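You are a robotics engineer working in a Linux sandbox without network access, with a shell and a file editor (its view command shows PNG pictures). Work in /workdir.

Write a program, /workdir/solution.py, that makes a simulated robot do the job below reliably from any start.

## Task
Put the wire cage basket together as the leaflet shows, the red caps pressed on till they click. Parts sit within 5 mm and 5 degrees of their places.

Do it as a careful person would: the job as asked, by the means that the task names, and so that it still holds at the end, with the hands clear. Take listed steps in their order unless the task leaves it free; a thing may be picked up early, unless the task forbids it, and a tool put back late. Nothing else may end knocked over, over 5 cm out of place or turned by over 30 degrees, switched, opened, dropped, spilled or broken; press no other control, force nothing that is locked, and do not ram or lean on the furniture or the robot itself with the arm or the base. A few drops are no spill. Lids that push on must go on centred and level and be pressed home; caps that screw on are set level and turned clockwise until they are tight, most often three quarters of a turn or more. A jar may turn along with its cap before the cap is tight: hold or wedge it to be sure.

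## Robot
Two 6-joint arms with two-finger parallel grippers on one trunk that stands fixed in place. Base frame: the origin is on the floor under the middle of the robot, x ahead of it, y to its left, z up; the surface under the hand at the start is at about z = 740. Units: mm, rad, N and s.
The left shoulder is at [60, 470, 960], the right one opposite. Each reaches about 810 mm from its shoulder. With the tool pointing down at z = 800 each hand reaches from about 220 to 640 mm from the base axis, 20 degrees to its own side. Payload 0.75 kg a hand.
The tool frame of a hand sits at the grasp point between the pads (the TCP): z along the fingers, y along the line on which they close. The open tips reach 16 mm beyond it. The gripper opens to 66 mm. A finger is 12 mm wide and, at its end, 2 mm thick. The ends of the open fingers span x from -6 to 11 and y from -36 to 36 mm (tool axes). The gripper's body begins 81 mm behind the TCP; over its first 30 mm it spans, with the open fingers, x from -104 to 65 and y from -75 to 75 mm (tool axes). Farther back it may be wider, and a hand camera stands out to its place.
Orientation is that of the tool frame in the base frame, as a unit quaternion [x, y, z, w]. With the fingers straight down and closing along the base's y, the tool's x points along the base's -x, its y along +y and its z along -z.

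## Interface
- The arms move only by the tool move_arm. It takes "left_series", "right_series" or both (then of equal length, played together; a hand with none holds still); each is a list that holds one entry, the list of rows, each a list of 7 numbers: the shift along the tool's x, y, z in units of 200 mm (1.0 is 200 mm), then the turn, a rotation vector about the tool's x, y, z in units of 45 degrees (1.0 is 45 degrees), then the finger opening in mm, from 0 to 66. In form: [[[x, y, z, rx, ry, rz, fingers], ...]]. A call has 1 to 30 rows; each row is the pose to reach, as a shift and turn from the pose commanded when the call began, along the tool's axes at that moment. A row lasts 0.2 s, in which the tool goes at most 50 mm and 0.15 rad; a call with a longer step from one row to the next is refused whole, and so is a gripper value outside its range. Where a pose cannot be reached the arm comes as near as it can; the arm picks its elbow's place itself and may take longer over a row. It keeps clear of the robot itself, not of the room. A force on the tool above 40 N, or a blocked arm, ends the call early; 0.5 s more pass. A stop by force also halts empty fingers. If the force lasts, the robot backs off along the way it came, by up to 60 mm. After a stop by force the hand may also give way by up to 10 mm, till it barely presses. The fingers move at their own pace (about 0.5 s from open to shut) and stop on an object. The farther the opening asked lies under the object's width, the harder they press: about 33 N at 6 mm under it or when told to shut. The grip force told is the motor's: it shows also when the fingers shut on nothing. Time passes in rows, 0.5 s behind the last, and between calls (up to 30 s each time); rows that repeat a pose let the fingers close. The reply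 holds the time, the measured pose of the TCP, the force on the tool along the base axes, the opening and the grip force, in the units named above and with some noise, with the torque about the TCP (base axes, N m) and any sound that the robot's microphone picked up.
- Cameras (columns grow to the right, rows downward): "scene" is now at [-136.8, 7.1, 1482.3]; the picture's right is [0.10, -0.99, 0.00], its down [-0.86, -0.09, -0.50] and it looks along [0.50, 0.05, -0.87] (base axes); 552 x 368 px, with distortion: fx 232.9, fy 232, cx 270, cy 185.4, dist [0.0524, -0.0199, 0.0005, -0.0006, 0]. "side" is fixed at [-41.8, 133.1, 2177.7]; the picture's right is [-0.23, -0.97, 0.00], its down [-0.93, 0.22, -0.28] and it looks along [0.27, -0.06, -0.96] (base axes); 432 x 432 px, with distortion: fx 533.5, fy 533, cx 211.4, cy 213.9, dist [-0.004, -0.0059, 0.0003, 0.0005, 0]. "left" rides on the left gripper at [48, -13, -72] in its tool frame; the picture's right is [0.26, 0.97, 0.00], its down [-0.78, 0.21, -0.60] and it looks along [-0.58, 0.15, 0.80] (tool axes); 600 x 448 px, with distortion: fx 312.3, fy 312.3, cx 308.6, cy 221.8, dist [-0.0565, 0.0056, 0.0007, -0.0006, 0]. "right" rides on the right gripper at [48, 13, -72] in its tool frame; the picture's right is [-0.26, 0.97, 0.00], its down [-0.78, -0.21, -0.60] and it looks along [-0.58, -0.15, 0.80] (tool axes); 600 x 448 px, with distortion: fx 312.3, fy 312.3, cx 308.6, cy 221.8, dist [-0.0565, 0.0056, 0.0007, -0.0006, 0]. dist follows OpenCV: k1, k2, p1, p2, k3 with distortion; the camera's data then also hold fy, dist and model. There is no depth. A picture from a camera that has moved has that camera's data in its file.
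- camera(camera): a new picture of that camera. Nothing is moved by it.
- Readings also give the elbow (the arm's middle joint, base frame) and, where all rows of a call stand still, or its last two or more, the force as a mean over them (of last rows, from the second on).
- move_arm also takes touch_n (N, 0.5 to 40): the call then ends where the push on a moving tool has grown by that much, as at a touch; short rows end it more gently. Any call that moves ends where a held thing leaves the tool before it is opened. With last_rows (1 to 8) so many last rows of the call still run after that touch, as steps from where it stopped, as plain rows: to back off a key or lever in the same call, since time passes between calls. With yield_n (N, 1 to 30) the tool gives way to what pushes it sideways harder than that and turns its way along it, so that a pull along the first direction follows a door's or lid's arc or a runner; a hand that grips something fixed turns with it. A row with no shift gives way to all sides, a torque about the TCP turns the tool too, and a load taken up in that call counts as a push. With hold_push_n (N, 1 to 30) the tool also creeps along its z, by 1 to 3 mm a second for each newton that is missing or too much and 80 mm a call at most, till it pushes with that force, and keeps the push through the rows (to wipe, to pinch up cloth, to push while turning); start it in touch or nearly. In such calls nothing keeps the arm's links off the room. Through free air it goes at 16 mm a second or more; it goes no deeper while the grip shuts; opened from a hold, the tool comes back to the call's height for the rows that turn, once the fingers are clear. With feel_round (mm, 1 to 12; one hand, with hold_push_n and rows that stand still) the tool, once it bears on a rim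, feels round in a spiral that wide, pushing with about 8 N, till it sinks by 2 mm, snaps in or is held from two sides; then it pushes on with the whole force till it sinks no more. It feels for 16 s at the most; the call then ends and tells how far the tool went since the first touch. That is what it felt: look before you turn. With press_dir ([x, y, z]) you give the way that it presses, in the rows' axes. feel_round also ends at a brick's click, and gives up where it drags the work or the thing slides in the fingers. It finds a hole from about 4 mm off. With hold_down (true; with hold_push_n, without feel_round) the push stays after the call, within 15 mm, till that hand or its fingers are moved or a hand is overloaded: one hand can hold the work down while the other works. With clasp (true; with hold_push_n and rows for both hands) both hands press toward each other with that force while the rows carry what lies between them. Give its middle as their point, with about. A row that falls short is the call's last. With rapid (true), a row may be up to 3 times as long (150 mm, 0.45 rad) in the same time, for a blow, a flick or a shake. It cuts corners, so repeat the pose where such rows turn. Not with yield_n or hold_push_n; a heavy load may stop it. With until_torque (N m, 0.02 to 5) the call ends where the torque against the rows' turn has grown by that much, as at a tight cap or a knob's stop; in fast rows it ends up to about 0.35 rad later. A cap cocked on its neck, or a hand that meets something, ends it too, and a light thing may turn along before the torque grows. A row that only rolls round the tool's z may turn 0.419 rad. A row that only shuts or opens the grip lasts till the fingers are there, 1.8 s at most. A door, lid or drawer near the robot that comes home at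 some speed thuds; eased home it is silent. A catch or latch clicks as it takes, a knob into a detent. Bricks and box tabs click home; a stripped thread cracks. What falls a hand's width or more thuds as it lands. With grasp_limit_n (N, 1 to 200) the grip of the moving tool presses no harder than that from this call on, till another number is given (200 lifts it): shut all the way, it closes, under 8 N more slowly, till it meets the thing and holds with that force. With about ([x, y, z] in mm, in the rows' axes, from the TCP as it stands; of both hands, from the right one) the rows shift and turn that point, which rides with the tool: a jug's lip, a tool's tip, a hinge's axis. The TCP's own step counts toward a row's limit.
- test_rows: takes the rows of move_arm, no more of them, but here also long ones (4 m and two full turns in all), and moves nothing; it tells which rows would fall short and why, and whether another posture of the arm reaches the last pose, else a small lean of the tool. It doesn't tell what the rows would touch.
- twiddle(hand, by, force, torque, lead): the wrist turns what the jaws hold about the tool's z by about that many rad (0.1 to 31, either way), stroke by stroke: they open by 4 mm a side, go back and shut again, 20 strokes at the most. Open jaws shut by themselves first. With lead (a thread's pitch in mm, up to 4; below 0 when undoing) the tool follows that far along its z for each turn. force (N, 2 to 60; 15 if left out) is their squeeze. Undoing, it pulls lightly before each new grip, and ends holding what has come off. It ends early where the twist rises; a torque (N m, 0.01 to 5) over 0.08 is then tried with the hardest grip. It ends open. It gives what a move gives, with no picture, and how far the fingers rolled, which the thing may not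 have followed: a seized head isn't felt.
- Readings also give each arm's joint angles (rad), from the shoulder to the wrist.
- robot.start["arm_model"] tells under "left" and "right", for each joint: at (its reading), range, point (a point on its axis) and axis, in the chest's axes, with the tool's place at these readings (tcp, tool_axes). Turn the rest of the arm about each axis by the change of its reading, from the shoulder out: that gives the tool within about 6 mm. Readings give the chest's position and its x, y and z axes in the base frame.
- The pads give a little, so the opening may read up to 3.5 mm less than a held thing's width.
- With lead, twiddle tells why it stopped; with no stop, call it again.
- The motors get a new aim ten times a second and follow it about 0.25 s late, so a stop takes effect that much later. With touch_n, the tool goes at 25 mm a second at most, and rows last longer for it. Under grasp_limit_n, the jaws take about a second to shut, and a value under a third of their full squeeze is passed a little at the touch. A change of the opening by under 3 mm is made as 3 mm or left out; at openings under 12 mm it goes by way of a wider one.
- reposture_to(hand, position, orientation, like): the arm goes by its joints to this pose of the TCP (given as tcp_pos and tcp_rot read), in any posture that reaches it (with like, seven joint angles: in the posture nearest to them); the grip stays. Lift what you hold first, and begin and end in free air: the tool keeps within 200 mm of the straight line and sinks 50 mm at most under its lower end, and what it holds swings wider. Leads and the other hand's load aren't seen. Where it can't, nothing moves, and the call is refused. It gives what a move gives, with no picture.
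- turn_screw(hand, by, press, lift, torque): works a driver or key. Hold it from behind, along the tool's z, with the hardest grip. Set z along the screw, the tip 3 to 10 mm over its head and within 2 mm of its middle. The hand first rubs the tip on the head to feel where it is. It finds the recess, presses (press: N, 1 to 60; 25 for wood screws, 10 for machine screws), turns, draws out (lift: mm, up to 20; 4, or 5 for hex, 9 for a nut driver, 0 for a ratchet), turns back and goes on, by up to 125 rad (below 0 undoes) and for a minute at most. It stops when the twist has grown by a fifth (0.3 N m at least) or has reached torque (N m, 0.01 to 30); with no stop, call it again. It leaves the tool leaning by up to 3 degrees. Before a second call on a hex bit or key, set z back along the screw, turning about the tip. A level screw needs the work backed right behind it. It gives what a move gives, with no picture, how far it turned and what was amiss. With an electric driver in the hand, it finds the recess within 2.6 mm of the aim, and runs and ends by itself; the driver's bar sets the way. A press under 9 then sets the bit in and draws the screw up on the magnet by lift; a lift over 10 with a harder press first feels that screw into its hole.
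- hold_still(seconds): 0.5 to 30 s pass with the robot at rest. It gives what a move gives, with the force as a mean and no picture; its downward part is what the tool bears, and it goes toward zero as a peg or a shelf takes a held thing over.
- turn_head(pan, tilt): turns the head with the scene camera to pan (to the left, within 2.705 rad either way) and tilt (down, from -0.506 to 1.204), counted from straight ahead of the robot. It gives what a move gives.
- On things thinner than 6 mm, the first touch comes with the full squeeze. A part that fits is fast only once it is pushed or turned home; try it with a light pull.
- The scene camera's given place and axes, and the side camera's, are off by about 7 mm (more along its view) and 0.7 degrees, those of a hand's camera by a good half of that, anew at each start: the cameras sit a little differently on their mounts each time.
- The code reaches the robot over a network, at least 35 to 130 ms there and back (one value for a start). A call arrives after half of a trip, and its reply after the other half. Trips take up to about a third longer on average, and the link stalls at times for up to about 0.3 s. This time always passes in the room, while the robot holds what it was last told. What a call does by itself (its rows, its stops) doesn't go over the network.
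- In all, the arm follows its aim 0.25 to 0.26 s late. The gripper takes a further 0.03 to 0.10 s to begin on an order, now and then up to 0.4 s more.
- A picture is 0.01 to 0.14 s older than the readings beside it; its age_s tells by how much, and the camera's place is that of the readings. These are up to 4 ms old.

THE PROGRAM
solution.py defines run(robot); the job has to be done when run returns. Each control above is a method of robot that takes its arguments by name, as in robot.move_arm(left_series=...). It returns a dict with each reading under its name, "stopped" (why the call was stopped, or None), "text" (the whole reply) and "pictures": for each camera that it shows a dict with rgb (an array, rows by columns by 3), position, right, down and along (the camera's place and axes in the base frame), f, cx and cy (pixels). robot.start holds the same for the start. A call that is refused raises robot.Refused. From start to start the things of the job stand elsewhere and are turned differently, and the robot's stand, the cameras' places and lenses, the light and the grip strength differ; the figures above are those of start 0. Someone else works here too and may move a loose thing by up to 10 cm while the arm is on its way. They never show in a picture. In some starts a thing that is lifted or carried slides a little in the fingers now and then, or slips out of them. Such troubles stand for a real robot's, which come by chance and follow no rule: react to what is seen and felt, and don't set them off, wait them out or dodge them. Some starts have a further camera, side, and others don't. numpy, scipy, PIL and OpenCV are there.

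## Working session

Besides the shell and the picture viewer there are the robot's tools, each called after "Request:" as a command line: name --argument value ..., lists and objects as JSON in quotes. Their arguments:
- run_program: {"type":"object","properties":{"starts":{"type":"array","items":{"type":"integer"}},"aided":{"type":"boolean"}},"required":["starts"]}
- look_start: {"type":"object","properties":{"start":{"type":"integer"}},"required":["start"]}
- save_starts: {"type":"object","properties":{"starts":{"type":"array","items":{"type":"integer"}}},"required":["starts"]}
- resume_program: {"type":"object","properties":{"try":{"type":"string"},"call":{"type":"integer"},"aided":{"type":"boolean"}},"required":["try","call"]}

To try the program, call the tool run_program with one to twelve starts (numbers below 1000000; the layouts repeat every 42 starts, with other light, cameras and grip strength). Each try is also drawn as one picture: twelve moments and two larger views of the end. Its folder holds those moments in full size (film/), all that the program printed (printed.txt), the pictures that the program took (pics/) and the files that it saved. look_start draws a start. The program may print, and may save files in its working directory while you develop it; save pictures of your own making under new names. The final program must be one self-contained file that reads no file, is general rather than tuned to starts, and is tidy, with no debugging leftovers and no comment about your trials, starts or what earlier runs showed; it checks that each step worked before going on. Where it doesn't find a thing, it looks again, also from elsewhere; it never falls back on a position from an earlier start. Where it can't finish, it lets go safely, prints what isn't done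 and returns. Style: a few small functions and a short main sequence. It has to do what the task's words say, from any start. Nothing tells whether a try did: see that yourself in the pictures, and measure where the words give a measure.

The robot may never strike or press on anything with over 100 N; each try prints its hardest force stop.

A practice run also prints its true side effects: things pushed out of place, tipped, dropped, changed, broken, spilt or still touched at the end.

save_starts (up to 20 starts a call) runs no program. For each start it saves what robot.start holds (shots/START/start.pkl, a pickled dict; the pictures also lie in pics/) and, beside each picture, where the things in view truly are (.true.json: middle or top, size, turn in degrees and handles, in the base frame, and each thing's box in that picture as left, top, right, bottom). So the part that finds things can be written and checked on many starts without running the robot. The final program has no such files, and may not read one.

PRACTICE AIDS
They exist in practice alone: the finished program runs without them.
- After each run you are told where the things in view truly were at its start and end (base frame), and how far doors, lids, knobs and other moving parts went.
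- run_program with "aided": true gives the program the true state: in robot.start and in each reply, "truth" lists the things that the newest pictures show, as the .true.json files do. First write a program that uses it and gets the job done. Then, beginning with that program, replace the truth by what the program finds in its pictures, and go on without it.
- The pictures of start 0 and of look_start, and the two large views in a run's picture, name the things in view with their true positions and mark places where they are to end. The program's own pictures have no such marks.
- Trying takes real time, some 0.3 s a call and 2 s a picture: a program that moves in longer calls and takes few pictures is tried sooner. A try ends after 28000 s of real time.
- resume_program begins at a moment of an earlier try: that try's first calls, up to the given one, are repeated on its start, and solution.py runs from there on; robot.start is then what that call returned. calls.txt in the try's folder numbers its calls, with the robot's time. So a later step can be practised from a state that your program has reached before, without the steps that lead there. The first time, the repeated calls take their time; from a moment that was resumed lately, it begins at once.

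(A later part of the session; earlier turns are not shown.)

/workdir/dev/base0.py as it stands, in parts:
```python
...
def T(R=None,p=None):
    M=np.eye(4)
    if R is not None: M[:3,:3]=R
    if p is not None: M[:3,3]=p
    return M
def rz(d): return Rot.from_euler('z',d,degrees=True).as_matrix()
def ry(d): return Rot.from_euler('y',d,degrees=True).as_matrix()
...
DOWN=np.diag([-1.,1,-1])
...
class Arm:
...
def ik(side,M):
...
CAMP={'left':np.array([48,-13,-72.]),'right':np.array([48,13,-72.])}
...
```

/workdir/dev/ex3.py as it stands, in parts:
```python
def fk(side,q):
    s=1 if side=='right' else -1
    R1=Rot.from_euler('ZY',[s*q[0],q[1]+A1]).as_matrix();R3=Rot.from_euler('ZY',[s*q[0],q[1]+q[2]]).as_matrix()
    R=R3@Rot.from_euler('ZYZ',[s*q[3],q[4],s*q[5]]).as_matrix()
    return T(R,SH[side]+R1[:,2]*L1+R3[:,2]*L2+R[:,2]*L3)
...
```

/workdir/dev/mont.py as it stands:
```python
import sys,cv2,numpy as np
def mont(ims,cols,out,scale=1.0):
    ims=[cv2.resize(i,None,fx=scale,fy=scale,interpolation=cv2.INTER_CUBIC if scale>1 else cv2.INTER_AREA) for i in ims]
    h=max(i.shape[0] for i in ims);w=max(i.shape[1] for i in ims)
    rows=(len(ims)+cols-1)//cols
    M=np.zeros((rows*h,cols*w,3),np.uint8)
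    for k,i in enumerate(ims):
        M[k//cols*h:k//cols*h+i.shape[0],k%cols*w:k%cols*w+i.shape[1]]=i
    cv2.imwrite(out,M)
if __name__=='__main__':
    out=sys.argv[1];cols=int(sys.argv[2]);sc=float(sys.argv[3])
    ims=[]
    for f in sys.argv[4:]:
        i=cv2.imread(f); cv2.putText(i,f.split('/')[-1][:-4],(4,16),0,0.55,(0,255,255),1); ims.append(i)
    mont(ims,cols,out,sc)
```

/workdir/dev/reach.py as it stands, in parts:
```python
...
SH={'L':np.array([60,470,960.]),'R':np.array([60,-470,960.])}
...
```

View /workdir/pics/m.png

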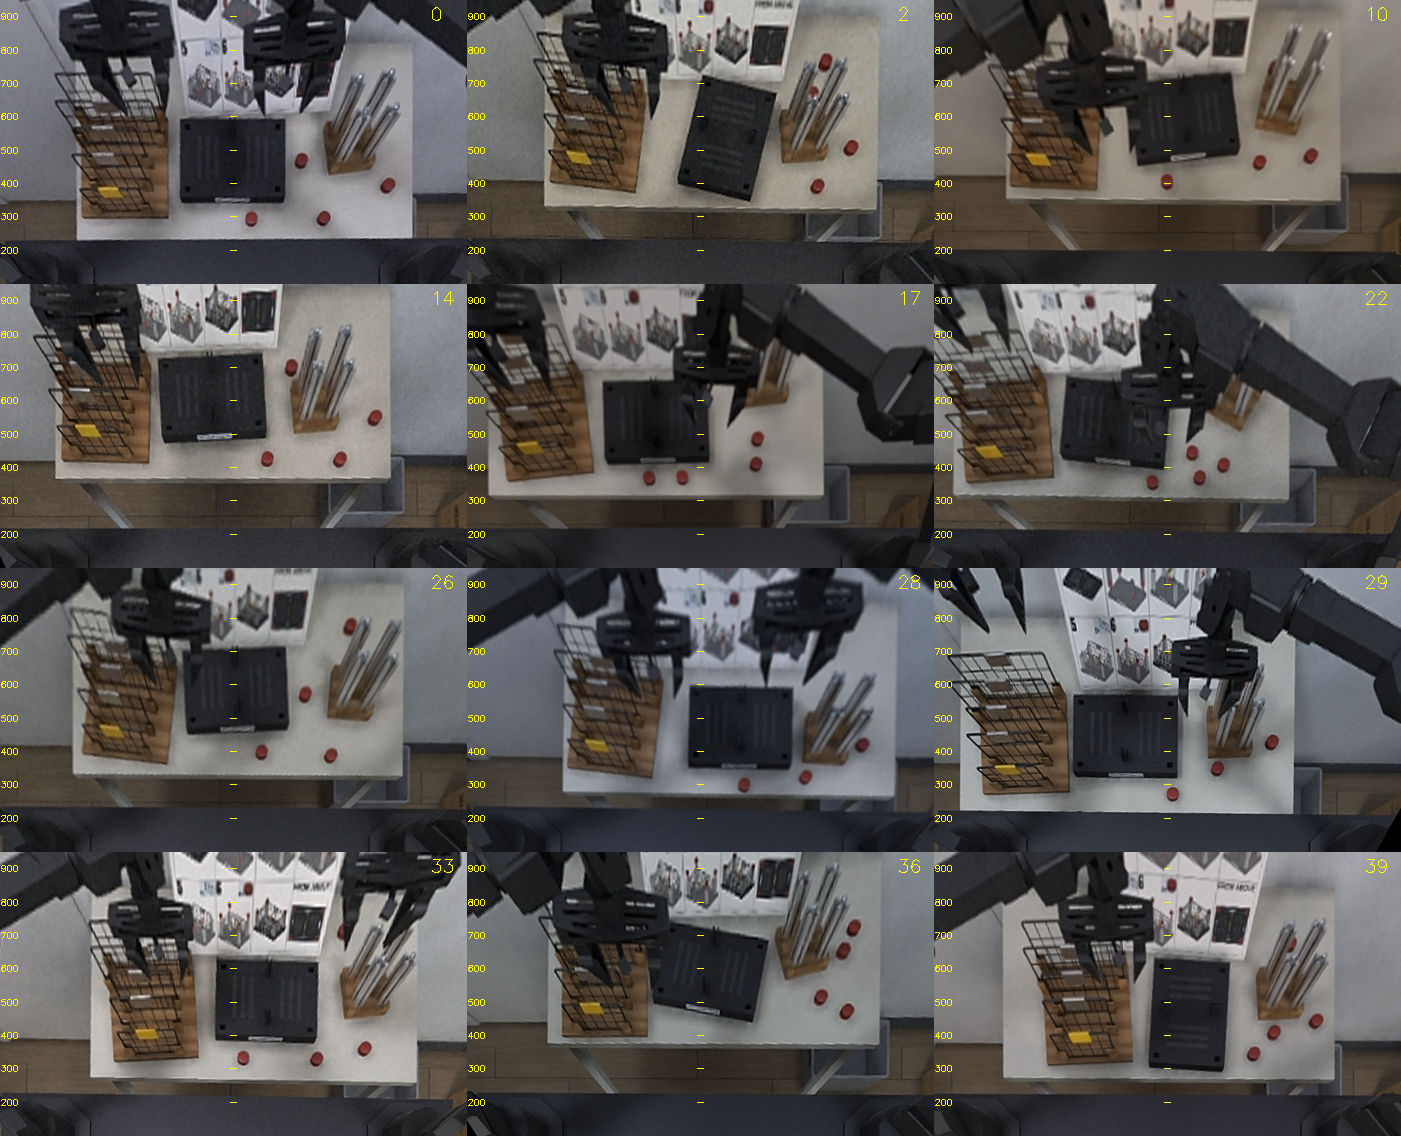

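```bash
cd /workdir
python3 - <<'E'
s=open('/workdir/dev/ex3.py').read().split('def run')[0]
open('/workdir/dev/base0.py','a').write(s+'''
def goq(a,q,grip=None,hold=2):
    if grip is not None: a.grip=grip
    q0=ik(a.side,a.cmd);n=1
    while True:
        Ms=[fk(a.side,q0+(q-q0)*k/n) for k in range(n+1)]
        if all(np.linalg.norm(A[:3,3]-B[:3,3])<45 and Rot.from_matrix(A[:3,:3].T@B[:3,:3]).magnitude()<0.14 for A,B in zip(Ms,Ms[1:])): break
        n+=1
    Ms=Ms[1:]+[Ms[-1]]*hold
    for i in range(0,len(Ms),30):
        rows=[]
        for M in Ms[i:i+30]:
            D=np.linalg.inv(a.cmd)@M
            rows.append([float(x) for x in (*D[:3,3]/200,*Rot.from_matrix(D[:3,:3]).as_rotvec()/(np.pi/4),a.grip)])
        a.last=a.r.move_arm(**{a.side+'_series':[rows]});a.cmd=M
        extra=[l for l in a.last['text'].split('\\n') if l.split(':')[0] not in a.r.start and 'allow' not in l]
        if extra: print(extra)
    return a.last
''')
E
cat > dev/ex4.py <<'E'
import time
def aim(side,target,head,elev,dist,roll):
    """elev: angle of the sight line from straight down"""
    d=rz(head)@ry(-elev)@np.array([0,0,-1.])
    R=rz(head)@ry(-elev)@DOWN@rz(roll)@ry(19)
    return T(R,np.array(target)-dist*d-R@CAMP[side])
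def plan(side,target,n,rng,dr,zmin=950):
    out=[]
    h0=np.degrees(np.arctan2(target[1]-SH[side][1],target[0]-60))
    for _ in range(20000):
        M=aim(side,target,h0+rng.uniform(-50,50),rng.uniform(5,60),rng.uniform(*dr),rng.uniform(-120,120))
        q=ik(side,M)
        if q is None or q[2]<0.6 or M[2,3]<zmin or M[2,3]>1150 or abs(q[5])>2.4 or abs(q[3])>1.2 or not 0.4<q[4]<2 or M[0,3]<200 or M[0,3]>target[0]+20: continue
        if M[2,3]+(M[:3,:3]@np.array([[x,y,-81] for x in(-104,65) for y in(-75,75)]).T)[2].min()<zmin: continue
        out.append(q)
        if len(out)==n: break
    out.sort(key=lambda q:q[5])
    return out
def run(robot):
    t0=time.time();print('wall',time.strftime('%X'))
    rng=np.random.default_rng(1)
    A={'left':Arm(robot,'left'),'right':Arm(robot,'right')}
    park=np.array([0.0,-0.4,1.9,0,1.5,0])
    D=[]
    def shot(a,name,cam=None):
        r=robot.camera(camera=cam or a.side);D.append((name,cam or a.side,a.last,r,ik(a.side,a.cmd)));return r
    for a in A.values():
        M=a.cmd.copy();M[2,3]=max(M[2,3],1030);M[:2,3]+=(SH[a.side][:2]-M[:2,3])*0.1;goq(a,ik(a.side,M),hold=0);goq(a,park)
    a.last=robot.turn_head(pan=0,tilt=0.85)
    r=shot(a,'scene','scene');tr=r['truth'];tr=tr['things'] if isinstance(tr,dict) else tr
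    f=lambda n:np.mean([t['centre'] for t in tr if n in t['name']],axis=0)
    deck=f('deck')
    for side,a in A.items():
        for q in plan(side,deck,10,rng,(260,420)): goq(a,q);shot(a,'deck')
        if side=='left':
            for q in plan(side,f('divider')+[30,0,0],3,rng,(170,260),915)+plan(side,f('long'),2,rng,(170,260),930): goq(a,q);shot(a,'rack')
        else:
            for q in plan(side,f('corner post')+[0,0,30],4,rng,(150,260),955): goq(a,q);shot(a,'stand')
        goq(a,np.array([0,-0.4,1.6,0,0.3,0]))
        for g in (66,36,6): goq(a,ik(side,a.cmd),grip=g,hold=4);shot(a,'finger')
        goq(a,park,grip=66)
    pickle.dump(D,open('log.pkl','wb'))
    print('wall',time.strftime('%X'),time.time()-t0)
E
cat dev/base0.py dev/ex4.py > solution.py
```

```text
(no output)
```

Request:
run_program --starts '[0,6,10]' --aided true

```text
start 0: the program ran to its end; ended at 114 s after 80 calls; force stops 0; side effects: none; picture: runs/007_start0/film.png
truly, at the start (base frame, mm): basket deck middle [438.0, 8.0, 774.0], turned -90.0 degrees; corner post middle [518.0, -288.0, 825.0], turned -82.0 degrees; corner post middle [527.0, -359.0, 825.0], turned -82.0 degrees; corner post middle [438.0, -298.0, 825.0], turned -82.0 degrees; corner post middle [448.0, -370.0, 825.0], turned -82.0 degrees; long wire panel middle [561.0, 325.0, 813.0], turned -90.0 degrees; long wire panel middle [496.0, 325.0, 813.0], turned -90.0 degrees; short wire panel middle [431.0, 326.0, 813.0], turned -90.0 degrees; short wire panel middle [366.0, 326.0, 813.0], turned -90.0 degrees; low wire divider middle [301.0, 326.0, 800.0], turned -90.0 degrees; post cap middle [446.0, -193.0, 749.0], turned 41.0 degrees; post cap middle [278.0, -258.0, 749.0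], turned 125.0 degrees; post cap middle [277.0, -46.0, 749.0], turned -138.0 degrees; post cap middle [372.0, -446.0, 749.0], turned 6.0 degrees; panel rack middle [430.0, 326.0, 765.0], turned -90.0 degrees; post stand middle [483.0, -329.0, 755.0], turned -82.0 degrees
truly, at the end (base frame, mm): basket deck middle [438.0, 8.0, 774.0], turned -90.0 degrees; corner post middle [518.0, -288.0, 825.0], turned -82.0 degrees; corner post middle [527.0, -359.0, 825.0], turned -82.0 degrees; corner post middle [438.0, -298.0, 825.0], turned -82.0 degrees; corner post middle [448.0, -370.0, 825.0], turned -82.0 degrees; long wire panel middle [561.0, 325.0, 813.0], turned -90.0 degrees; long wire panel middle [496.0, 325.0, 813.0], turned -90.0 degrees; short wire panel middle [431.0, 326.0, 813.0], turned -90.0 degrees; short wire panel middle [366.0, 326.0, 813.0], turned -90.0 degrees; low wire divider middle [301.0, 326.0, 800.0], turned -90.0 degrees; post cap middle [446.0, -193.0, 749.0], turned 41.0 degrees; post cap middle [278.0, -258.0, 749.0], turned 125.0 degrees; post cap middle [277.0, -46.0, 749.0], turned -138.0 degrees; post cap middle [372.0, -446.0, 749.0], turned 6.0 degrees; panel rack middle [430.0, 326.0, 765.0], turned -90.0 degrees; post stand middle [483.0, -329.0, 755.0], turned -82.0 degrees
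truly, parts that move: light switch rocker turns from -7 (shut) to 7 (open) degrees: 7 at the start, 7 to 7 on the way, 7 at the end
.14, -0.03]']
['left_mean force: [-4.55, 4.94, -2.37]', 'right_mean force: [1.31, 0.45, 0.41]']
['left_mean force: [3.46, -2.07, -0.28]', 'right_mean force: [1.45, -0.19, 0.16]']
['left_mean force: [4.13, -1.21, -0.7]', 'right_mean force: [0.69, 0.38, -0.29]']
['left_mean force: [-0.81, 3.5, -0.27]', 'right_mean force: [0.46, 0.09, 0.02]']
['left_mean force: [-4.34, 1.65, 0.22]', 'right_mean force: [0.18, -0.4, -0.13]']
['left_mean force: [-5.8, 1.15, -1.49]', 'right_mean force: [0.51, 0.23, 0.07]']
['left_mean force: [3.33, -0.19, 3.37]', 'right_mean force: [0.82, 0.06, -0.42]']
['left_mean force: [3.72, -0.22, 3.34]', 'right_mean force: [0.32, 0.04, 0.13]']
['left_mean force: [2.96, -0.47, 2.71]', 'right_mean force: [0.44, 0.19, -0.34]']
['left_mean force: [3.14, -0.24, 2.65]', 'right_mean force: [0.5, -0.03, -0.15]']
['left_mean force: [2.75, -0.6, 1.54]', 'right_mean force: [0.13, -0.08, -0.05]']
['left_mean force: [2.39, -0.13, 0.67]', 'right_mean force: [-3.74, -2.48, -0.16]']
['left_mean force: [1.95, -0.28, 0.39]', 'right_mean force: [-3.72, -7.73, -2.07]']
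['left_mean force: [2.04, -0.29, 0.4]', 'right_mean force: [7.01, 8.29, 0.72]']
['left_mean force: [1.68, -0.08, 0.68]', 'right_mean force: [7.56, 3.78, 0.6]']
['left_mean force: [1.48, -0.1, -0.05]', 'right_mean force: [0.08, 0.48, 1.87]']
['left_mean force: [1.22, -0.14, 0.39]', 'right_mean force: [4.37, 3.61, -0.3]']
['left_mean force: [1.09, -0.15, 0.48]', 'right_mean force: [-2.16, -3.8, -1.63]']
['left_mean force: [1.25, -0.35, 0.39]', 'right_mean force: [-4.52, -4.5, -2.49]']
['left_mean force: [1.09, -0.14, 0.13]', 'right_mean force: [3.68, 6.63, 0.4]']
['left_mean force: [0.84, -0.12, 0.32]', 'right_mean force: [-4.6, -5.75, -1.39]']
['left_mean force: [1.04, -0.12, 0.06]', 'right_mean force: [5.68, 3.49, -0.38]']
['left_mean force: [0.74, -0.09, 0.09]', 'right_mean force: [1.23, 0.65, -2.13]']
['left_mean force: [0.52, 0.12, -0.02]', 'right_mean force: [-6.86, -2.04, -1.25]']
['left_mean force: [0.26, -0.12, -0.06]', 'right_mean force: [7.29, 0.41, 0.52]']
['left_mean force: [0.46, -0.19, 0.29]', 'right_mean force: [3.78, -0.55, 3.73]']
['left_mean force: [0.61, 0.05, 0.0]', 'right_mean force: [3.89, -0.61, 3.52]']
['left_mean force: [0.61, 0.05, 0.06]', 'right_mean force: [3.11, 0.23, 2.95]']
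['left_mean force: [0.56, -0.07, 0.19]', 'right_mean force: [3.09, 0.36, 2.81]']
['left_mean force: [0.47, 0.02, 0.24]', 'right_mean force: [3.14, -0.32, 1.71]']
wall 08:43:07 100.83439064025879

start 6: the program ran to its end; ended at 110 s after 80 calls; force stops 0; side effects: none; picture: runs/007_start6/film.png
truly, at the start (base frame, mm): basket deck middle [452.0, 75.0, 774.0], turned 18.0 degrees; corner post middle [586.0, -172.0, 825.0], turned -93.0 degrees; corner post middle [582.0, -244.0, 825.0], turned -93.0 degrees; corner post middle [506.0, -168.0, 825.0], turned -93.0 degrees; corner post middle [502.0, -240.0, 825.0], turned -93.0 degrees; long wire panel middle [596.0, 411.0, 813.0], turned -87.0 degrees; long wire panel middle [531.0, 407.0, 813.0], turned -87.0 degrees; short wire panel middle [466.0, 404.0, 813.0], turned -87.0 degrees; short wire panel middle [401.0, 400.0, 813.0], turned -87.0 degrees; low wire divider middle [336.0, 396.0, 800.0], turned -87.0 degrees; post cap middle [404.0, -305.0, 749.0], turned -51.0 degrees; post cap middle [660.0, -251.0, 749.0], turned 126.0 degrees; post cap middle [304.0, -347.0, 749.0], turned -146.0 degrees; post cap middle [601.0, -106.0, 749.0], turned -91.0 degrees; panel rack middle [465.0, 403.0, 765.0], turned -87.0 degrees
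truly, at the end (base frame, mm): basket deck middle [452.0, 75.0, 774.0], turned 18.0 degrees; corner post middle [586.0, -172.0, 825.0], turned -93.0 degrees; corner post middle [582.0, -244.0, 825.0], turned -93.0 degrees; corner post middle [506.0, -168.0, 825.0], turned -93.0 degrees; corner post middle [502.0, -240.0, 825.0], turned -93.0 degrees; long wire panel middle [596.0, 411.0, 813.0], turned -87.0 degrees; long wire panel middle [531.0, 407.0, 813.0], turned -87.0 degrees; short wire panel middle [466.0, 404.0, 813.0], turned -87.0 degrees; short wire panel middle [401.0, 400.0, 813.0], turned -87.0 degrees; low wire divider middle [336.0, 396.0, 800.0], turned -87.0 degrees; post cap middle [404.0, -305.0, 749.0], turned -51.0 degrees; post cap middle [660.0, -251.0, 749.0], turned 126.0 degrees; post cap middle [304.0, -347.0, 749.0], turned -146.0 degrees; post cap middle [601.0, -106.0, 749.0], turned -91.0 degrees; panel rack middle [465.0, 403.0, 765.0], turned -87.0 degrees
truly, parts that move: light switch rocker turns from -7 (shut) to 7 (open) degrees: 7 at the start, 7 to 7 on the way, 7 at the end
 [1.45, -0.07, 0.6]']
['left_mean force: [-5.15, 4.27, -3.06]', 'right_mean force: [1.46, -0.38, 0.61]']
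['left_mean force: [4.15, 0.04, 0.33]', 'right_mean force: [1.47, -0.19, 0.34]']
['left_mean force: [0.34, -0.75, -3.07]', 'right_mean force: [1.0, 0.05, 0.03]']
['left_mean force: [3.98, -0.95, 0.43]', 'right_mean force: [0.94, -0.18, 0.05]']
['left_mean force: [-5.5, 0.02, -1.26]', 'right_mean force: [0.72, -0.17, 0.43]']
['left_mean force: [6.08, -4.17, -1.02]', 'right_mean force: [0.91, 0.12, 0.16]']
['left_mean force: [3.05, -0.2, 3.25]', 'right_mean force: [0.59, -0.12, 0.16]']
['left_mean force: [2.65, -0.42, 1.97]', 'right_mean force: [0.78, 0.06, 0.2]']
['left_mean force: [3.0, -0.49, 2.7]', 'right_mean force: [0.82, -0.04, 0.01]']
['left_mean force: [1.86, -0.48, 1.92]', 'right_mean force: [0.78, 0.04, 0.21]']
['left_mean force: [3.47, 0.07, 1.64]', 'right_mean force: [0.42, 0.16, 0.15]']
['left_mean force: [2.79, 0.09, 1.14]', 'right_mean force: [-4.76, -3.46, -0.21]']
['left_mean force: [2.37, -0.03, 0.15]', 'right_mean force: [-4.1, -8.53, -1.41]']
['left_mean force: [1.93, -0.05, 0.71]', 'right_mean force: [1.33, 0.8, -2.67]']
['left_mean force: [2.34, 0.02, 0.32]', 'right_mean force: [4.39, 4.23, -0.99]']
['left_mean force: [2.11, 0.16, 0.3]', 'right_mean force: [-2.99, -4.87, -2.2]']
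['left_mean force: [1.69, 0.17, 0.43]', 'right_mean force: [-3.97, -5.78, -1.99]']
['left_mean force: [2.21, -0.33, -0.05]', 'right_mean force: [-1.41, -1.27, -1.88]']
['left_mean force: [1.59, 0.19, -0.11]', 'right_mean force: [-6.09, -5.72, -1.22]']
['left_mean force: [1.47, 0.05, 0.22]', 'right_mean force: [6.51, 6.18, 0.48]']
['left_mean force: [1.67, 0.06, 0.14]', 'right_mean force: [4.86, 7.24, -0.62]']
['left_mean force: [1.1, 0.19, 0.14]', 'right_mean force: [2.23, 1.92, -1.85]']
['left_mean force: [1.29, -0.03, 0.1]', 'right_mean force: [-10.32, -5.41, -2.86]']
['left_mean force: [1.06, -0.05, 0.2]', 'right_mean force: [5.9, 3.54, -0.11]']
['left_mean force: [1.05, 0.39, 0.05]', 'right_mean force: [-9.8, -4.37, -2.75]']
['left_mean force: [0.72, -0.02, -0.14]', 'right_mean force: [3.75, 0.29, 3.94]']
['left_mean force: [0.84, -0.06, 0.13]', 'right_mean force: [3.83, -0.28, 4.15]']
['left_mean force: [0.79, -0.06, 0.07]', 'right_mean force: [3.18, -0.4, 2.8]']
['left_mean force: [0.73, -0.02, 0.14]', 'right_mean force: [3.0, -0.25, 2.55]']
['left_mean force: [0.77, 0.22, -0.13]', 'right_mean force: [2.56, 0.0, 1.85]']
wall 08:43:07 97.10688376426697

start 10: the program ran to its end; ended at 113 s after 80 calls; force stops 0; side effects: none; picture: runs/007_start10/film.png
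truly, at the start (base frame, mm): basket deck middle [594.0, -53.0, 774.0], turned -83.0 degrees; corner post middle [685.0, -311.0, 825.0], turned -101.0 degrees; corner post middle [671.0, -382.0, 825.0], turned -101.0 degrees; corner post middle [606.0, -296.0, 825.0], turned -101.0 degrees; corner post middle [592.0, -366.0, 825.0], turned -101.0 degrees; long wire panel middle [674.0, 318.0, 813.0], turned -93.0 degrees; long wire panel middle [609.0, 321.0, 813.0], turned -93.0 degrees; short wire panel middle [544.0, 324.0, 813.0], turned -93.0 degrees; short wire panel middle [479.0, 327.0, 813.0], turned -93.0 degrees; low wire divider middle [414.0, 330.0, 800.0], turned -93.0 degrees; post cap middle [417.0, -4.0, 749.0], turned 29.0 degrees; post cap middle [477.0, -278.0, 749.0], turned -26.0 degrees; post cap middle [497.0, -430.0, 749.0], turned -153.0 degrees; post cap middle [758.0, -324.0, 749.0], turned 95.0 degrees
truly, at the end (base frame, mm): basket deck middle [594.0, -53.0, 774.0], turned -83.0 degrees; corner post middle [685.0, -311.0, 825.0], turned -101.0 degrees; corner post middle [671.0, -382.0, 825.0], turned -101.0 degrees; corner post middle [606.0, -296.0, 825.0], turned -101.0 degrees; corner post middle [592.0, -366.0, 825.0], turned -101.0 degrees; long wire panel middle [674.0, 318.0, 813.0], turned -93.0 degrees; long wire panel middle [609.0, 321.0, 813.0], turned -93.0 degrees; short wire panel middle [544.0, 324.0, 813.0], turned -93.0 degrees; short wire panel middle [479.0, 327.0, 813.0], turned -93.0 degrees; low wire divider middle [414.0, 330.0, 800.0], turned -93.0 degrees; post cap middle [417.0, -4.0, 749.0], turned 29.0 degrees; post cap middle [477.0, -278.0, 749.0], turned -26.0 degrees; post cap middle [497.0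, -430.0, 749.0], turned -153.0 degrees; post cap middle [758.0, -324.0, 749.0], turned 95.0 degrees; panel rack middle [544.0, 324.0, 765.0], turned -93.0 degrees
, 0.52]']
['left_mean force: [-3.34, 6.32, -0.9]', 'right_mean force: [1.63, 0.18, 0.26]']
['left_mean force: [4.12, -2.7, -1.69]', 'right_mean force: [1.52, 0.05, 0.09]']
['left_mean force: [-4.36, 1.45, -0.6]', 'right_mean force: [1.34, -0.22, 0.3]']
['left_mean force: [5.15, 0.24, -0.42]', 'right_mean force: [1.15, -0.22, -0.13]']
['left_mean force: [-4.51, 0.99, 0.18]', 'right_mean force: [0.76, -0.03, 0.19]']
['left_mean force: [-9.78, 3.13, -2.19]', 'right_mean force: [0.81, -0.07, 0.25]']
['left_mean force: [3.24, -0.63, 3.59]', 'right_mean force: [0.86, 0.13, -0.01]']
['left_mean force: [3.8, -0.53, 3.72]', 'right_mean force: [0.71, -0.01, -0.01]']
['left_mean force: [3.38, -0.57, 2.97]', 'right_mean force: [0.67, -0.06, -0.03]']
['left_mean force: [3.06, -0.3, 2.78]', 'right_mean force: [0.52, 0.03, 0.05]']
['left_mean force: [4.31, 0.12, 1.71]', 'right_mean force: [0.86, 0.14, 0.09]']
['left_mean force: [3.36, -0.25, 0.87]', 'right_mean force: [-7.22, -2.38, -0.97]']
['left_mean force: [3.57, -0.07, 1.07]', 'right_mean force: [7.74, 0.97, -0.73]']
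['left_mean force: [2.93, 0.02, 0.7]', 'right_mean force: [-6.77, -4.38, -3.21]']
['left_mean force: [2.57, -0.29, 0.82]', 'right_mean force: [5.73, 2.95, 1.42]']
['left_mean force: [2.48, -0.29, 0.5]', 'right_mean force: [2.72, 3.36, -0.88]']
['left_mean force: [2.53, 0.25, 0.52]', 'right_mean force: [-8.41, -6.48, -3.87]']
['left_mean force: [1.91, -0.2, 0.69]', 'right_mean force: [5.77, 4.59, -0.53]']
['left_mean force: [2.31, -0.13, 0.36]', 'right_mean force: [-6.33, -2.95, -1.52]']
['left_mean force: [1.46, -0.01, 0.3]', 'right_mean force: [-7.55, -3.06, -1.83]']
['left_mean force: [1.69, 0.2, -0.01]', 'right_mean force: [7.35, 3.31, 1.58]']
['left_mean force: [1.16, -0.18, 0.16]', 'right_mean force: [6.26, -0.27, -0.51]']
['left_mean force: [1.09, -0.06, -0.15]', 'right_mean force: [-4.67, -3.28, -0.02]']
['left_mean force: [1.64, -0.04, 0.18]', 'right_mean force: [-6.74, -1.82, -0.68]']
['left_mean force: [1.2, 0.09, 0.02]', 'right_mean force: [-8.61, -0.79, -1.61]']
['left_mean force: [0.84, 0.09, 0.14]', 'right_mean force: [3.57, 0.72, 4.43]']
['left_mean force: [0.87, 0.13, 0.02]', 'right_mean force: [3.44, 0.75, 3.72]']
['left_mean force: [0.81, -0.06, 0.03]', 'right_mean force: [2.59, 0.53, 1.14]']
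['left_mean force: [0.82, -0.06, 0.03]', 'right_mean force: [2.84, 0.45, 2.68]']
['left_mean force: [0.67, -0.33, -0.04]', 'right_mean force: [1.55, -0.04, 1.75]']
wall 08:43:10 99.76636743545532
```

```bash
cd /workdir; ls runs; cat runs/*/printed.txt | grep wall
```

```text
002_start1
004_start0
005_start0
006_start0
007_start0
007_start10
007_start6
wall 08:41:26
wall 08:43:07 100.83439064025879
wall 08:41:30
wall 08:43:10 99.76636743545532
wall 08:41:30
wall 08:43:07 97.10688376426697
```

```bash
cd /workdir
python3 -c "
import pickle,sys;sys.path.insert(0,'dev')
from mont import *
ims=[]
for s in (0,10):
  D=pickle.load(open(f'runs/007_start{s}/log.pkl','rb'))
  for n,c,l,r,q in D:
    if n=='finger' and (c=='right')==(s==0):
      im=r['pictures'][c]['rgb'][:,:,::-1];ims.append((255*(im/255.)**0.6).astype('u1'));print(l[c+'_grip_width'],{k:v for k,v in r['pictures'][c].items() if k in('f','cx','cy','dist')},im.shape)
mont(ims,3,'pics/m.png',0.85)
for s in range(0,40,4):
  st=pickle.load(open(f'shots/{s}/start.pkl','rb'))
  from scipy.spatial.transform import Rotation as Rot
  o=[]
  for c in('left','right'):
    p=st['pictures'][c];R=Rot.from_quat(st[c+'_tcp_rot']).as_matrix()
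    o+=[(R.T@(p['position']-st[c+'_tcp_pos'])).round(1),(R.T@p['along']).round(3),(R.T@p['right']).round(3),p['f'],p['cx'],p['rgb'].shape[:2]]
  print(*o[6:],st['pictures']['scene']['position'],st['pictures']['scene']['f'],'side' in st['pictures'])
"
```

```text
66.1 {'f': 312.3, 'cx': 308.6, 'cy': 221.8, 'dist': array([-0.0565,  0.0056,  0.0007, -0.0006,  0.    ])} (448, 600, 3)
36.1 {'f': 312.3, 'cx': 308.6, 'cy': 221.8, 'dist': array([-0.0565,  0.0056,  0.0007, -0.0006,  0.    ])} (448, 600, 3)
5.9 {'f': 312.3, 'cx': 308.6, 'cy': 221.8, 'dist': array([-0.0565,  0.0056,  0.0007, -0.0006,  0.    ])} (448, 600, 3)
66.0 {'f': 312.3, 'cx': 308.6, 'cy': 221.8, 'dist': array([-0.0565,  0.0056,  0.0007, -0.0006,  0.    ])} (448, 600, 3)
36.0 {'f': 312.3, 'cx': 308.6, 'cy': 221.8, 'dist': array([-0.0565,  0.0056,  0.0007, -0.0006,  0.    ])} (448, 600, 3)
6.0 {'f': 312.3, 'cx': 308.6, 'cy': 221.8, 'dist': array([-0.0565,  0.0056,  0.0007, -0.0006,  0.    ])} (448, 600, 3)
[ 48.   12.7 -72.2] [-0.575 -0.153  0.804] [-0.256  0.967  0.   ] 312.3 308.6 (448, 600) [-136.8    7.1 1482.3] 232.9 True
[ 48.4  13.  -72.4] [-0.576 -0.154  0.803] [-0.256  0.967  0.001] 312.3 308.6 (448, 600) [-122.6   10.9 1500.2] 250.4 True
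[ 48.3  12.7 -72.5] [-0.577 -0.152  0.802] [-0.256  0.967 -0.001] 312.3 308.6 (448, 600) [-117.1   -7.8 1509. ] 273.8 True
[ 48.4  12.7 -72.4] [-0.577 -0.152  0.802] [-0.255  0.967 -0.   ] 312.3 308.6 (448, 600) [-120.7  -12.6 1503.5] 237.9 True
[ 48.4  12.8 -72.3] [-0.575 -0.153  0.804] [-0.257  0.966 -0.   ] 312.3 308.6 (448, 600) [-125.2    1.9 1495.2] 245.1 True
[ 47.2  12.4 -70.9] [-0.577 -0.154  0.802] [-0.257  0.966  0.001] 312.3 308.6 (448, 600) [-127.6  -14.8 1493.8] 243.2 True
[ 48.5  12.9 -72.6] [-0.577 -0.153  0.802] [-0.256  0.967 -0.   ] 312.3 308.6 (448, 600) [-123.9   21.7 1501.2] 218.9 True
[ 47.2  12.5 -70.9] [-0.577 -0.154  0.802] [-0.257  0.966  0.   ] 312.3 308.6 (448, 600) [-131.6  -18.1 1489.7] 223.6 True
[ 48.   12.8 -72.5] [-0.577 -0.153  0.803] [-0.254  0.967  0.002] 312.3 308.6 (448, 600) [-125.3   12.8 1496.5] 225.5 True
[ 48.6  12.8 -72.4] [-0.577 -0.153  0.802] [-0.255  0.967  0.001] 312.3 308.6 (448, 600) [-119.6   -7.6 1504.2] 243.6 True
```

View /workdir/pics/m.png

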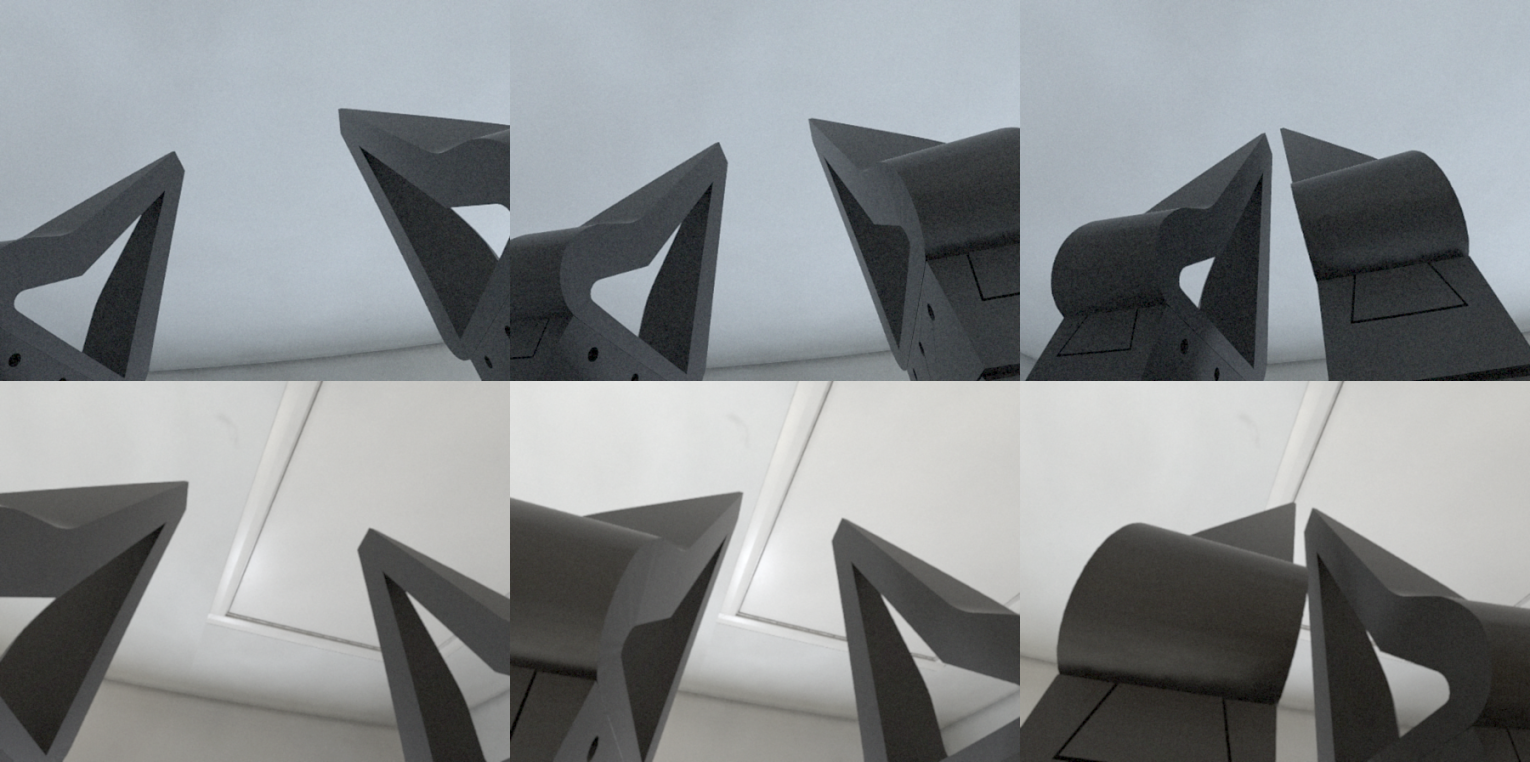

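```bash
cd /workdir; python3 -c "
import sys;sys.path.insert(0,'dev')
from mont import *
def crop(f,cx,cy,r,gain=1,g=1):
    im=cv2.imread(f);cx=int(cx/1.3);cy=int(cy/1.3)
    c=im[max(0,cy-r):cy+r,max(0,cx-r):cx+r].astype('f')
    c=cv2.resize(c,(380,380),interpolation=cv2.INTER_CUBIC)
    return (255*np.clip(c*gain/255,0,1)**g).astype('u1')
d='runs/005_start0/';e='runs/004_start0/'
ims=[crop(d+'a7.png',407,270,40,5),crop(d+'a8.png',734,154,26,3),crop(d+'a4.png',475,245,40,4),crop(d+'a6.png',397,280,55,6),
crop(d+'a9.png',400,270,60,1.5),crop(d+'b1.png',430,380,60,1.5),crop(d+'a2.png',300,60,30,1.5),crop(d+'a3.png',465,190,36,1.5),
crop(e+'b4.png',262,110,45,1.3),crop(e+'b3.png',500,255,50,1.3),crop(e+'b3.png',260,200,50,1.3),crop(d+'a6.png',380,495,40,2,0.7)]
mont(ims,4,'pics/m.png')
"
```

```text
(no output)
```

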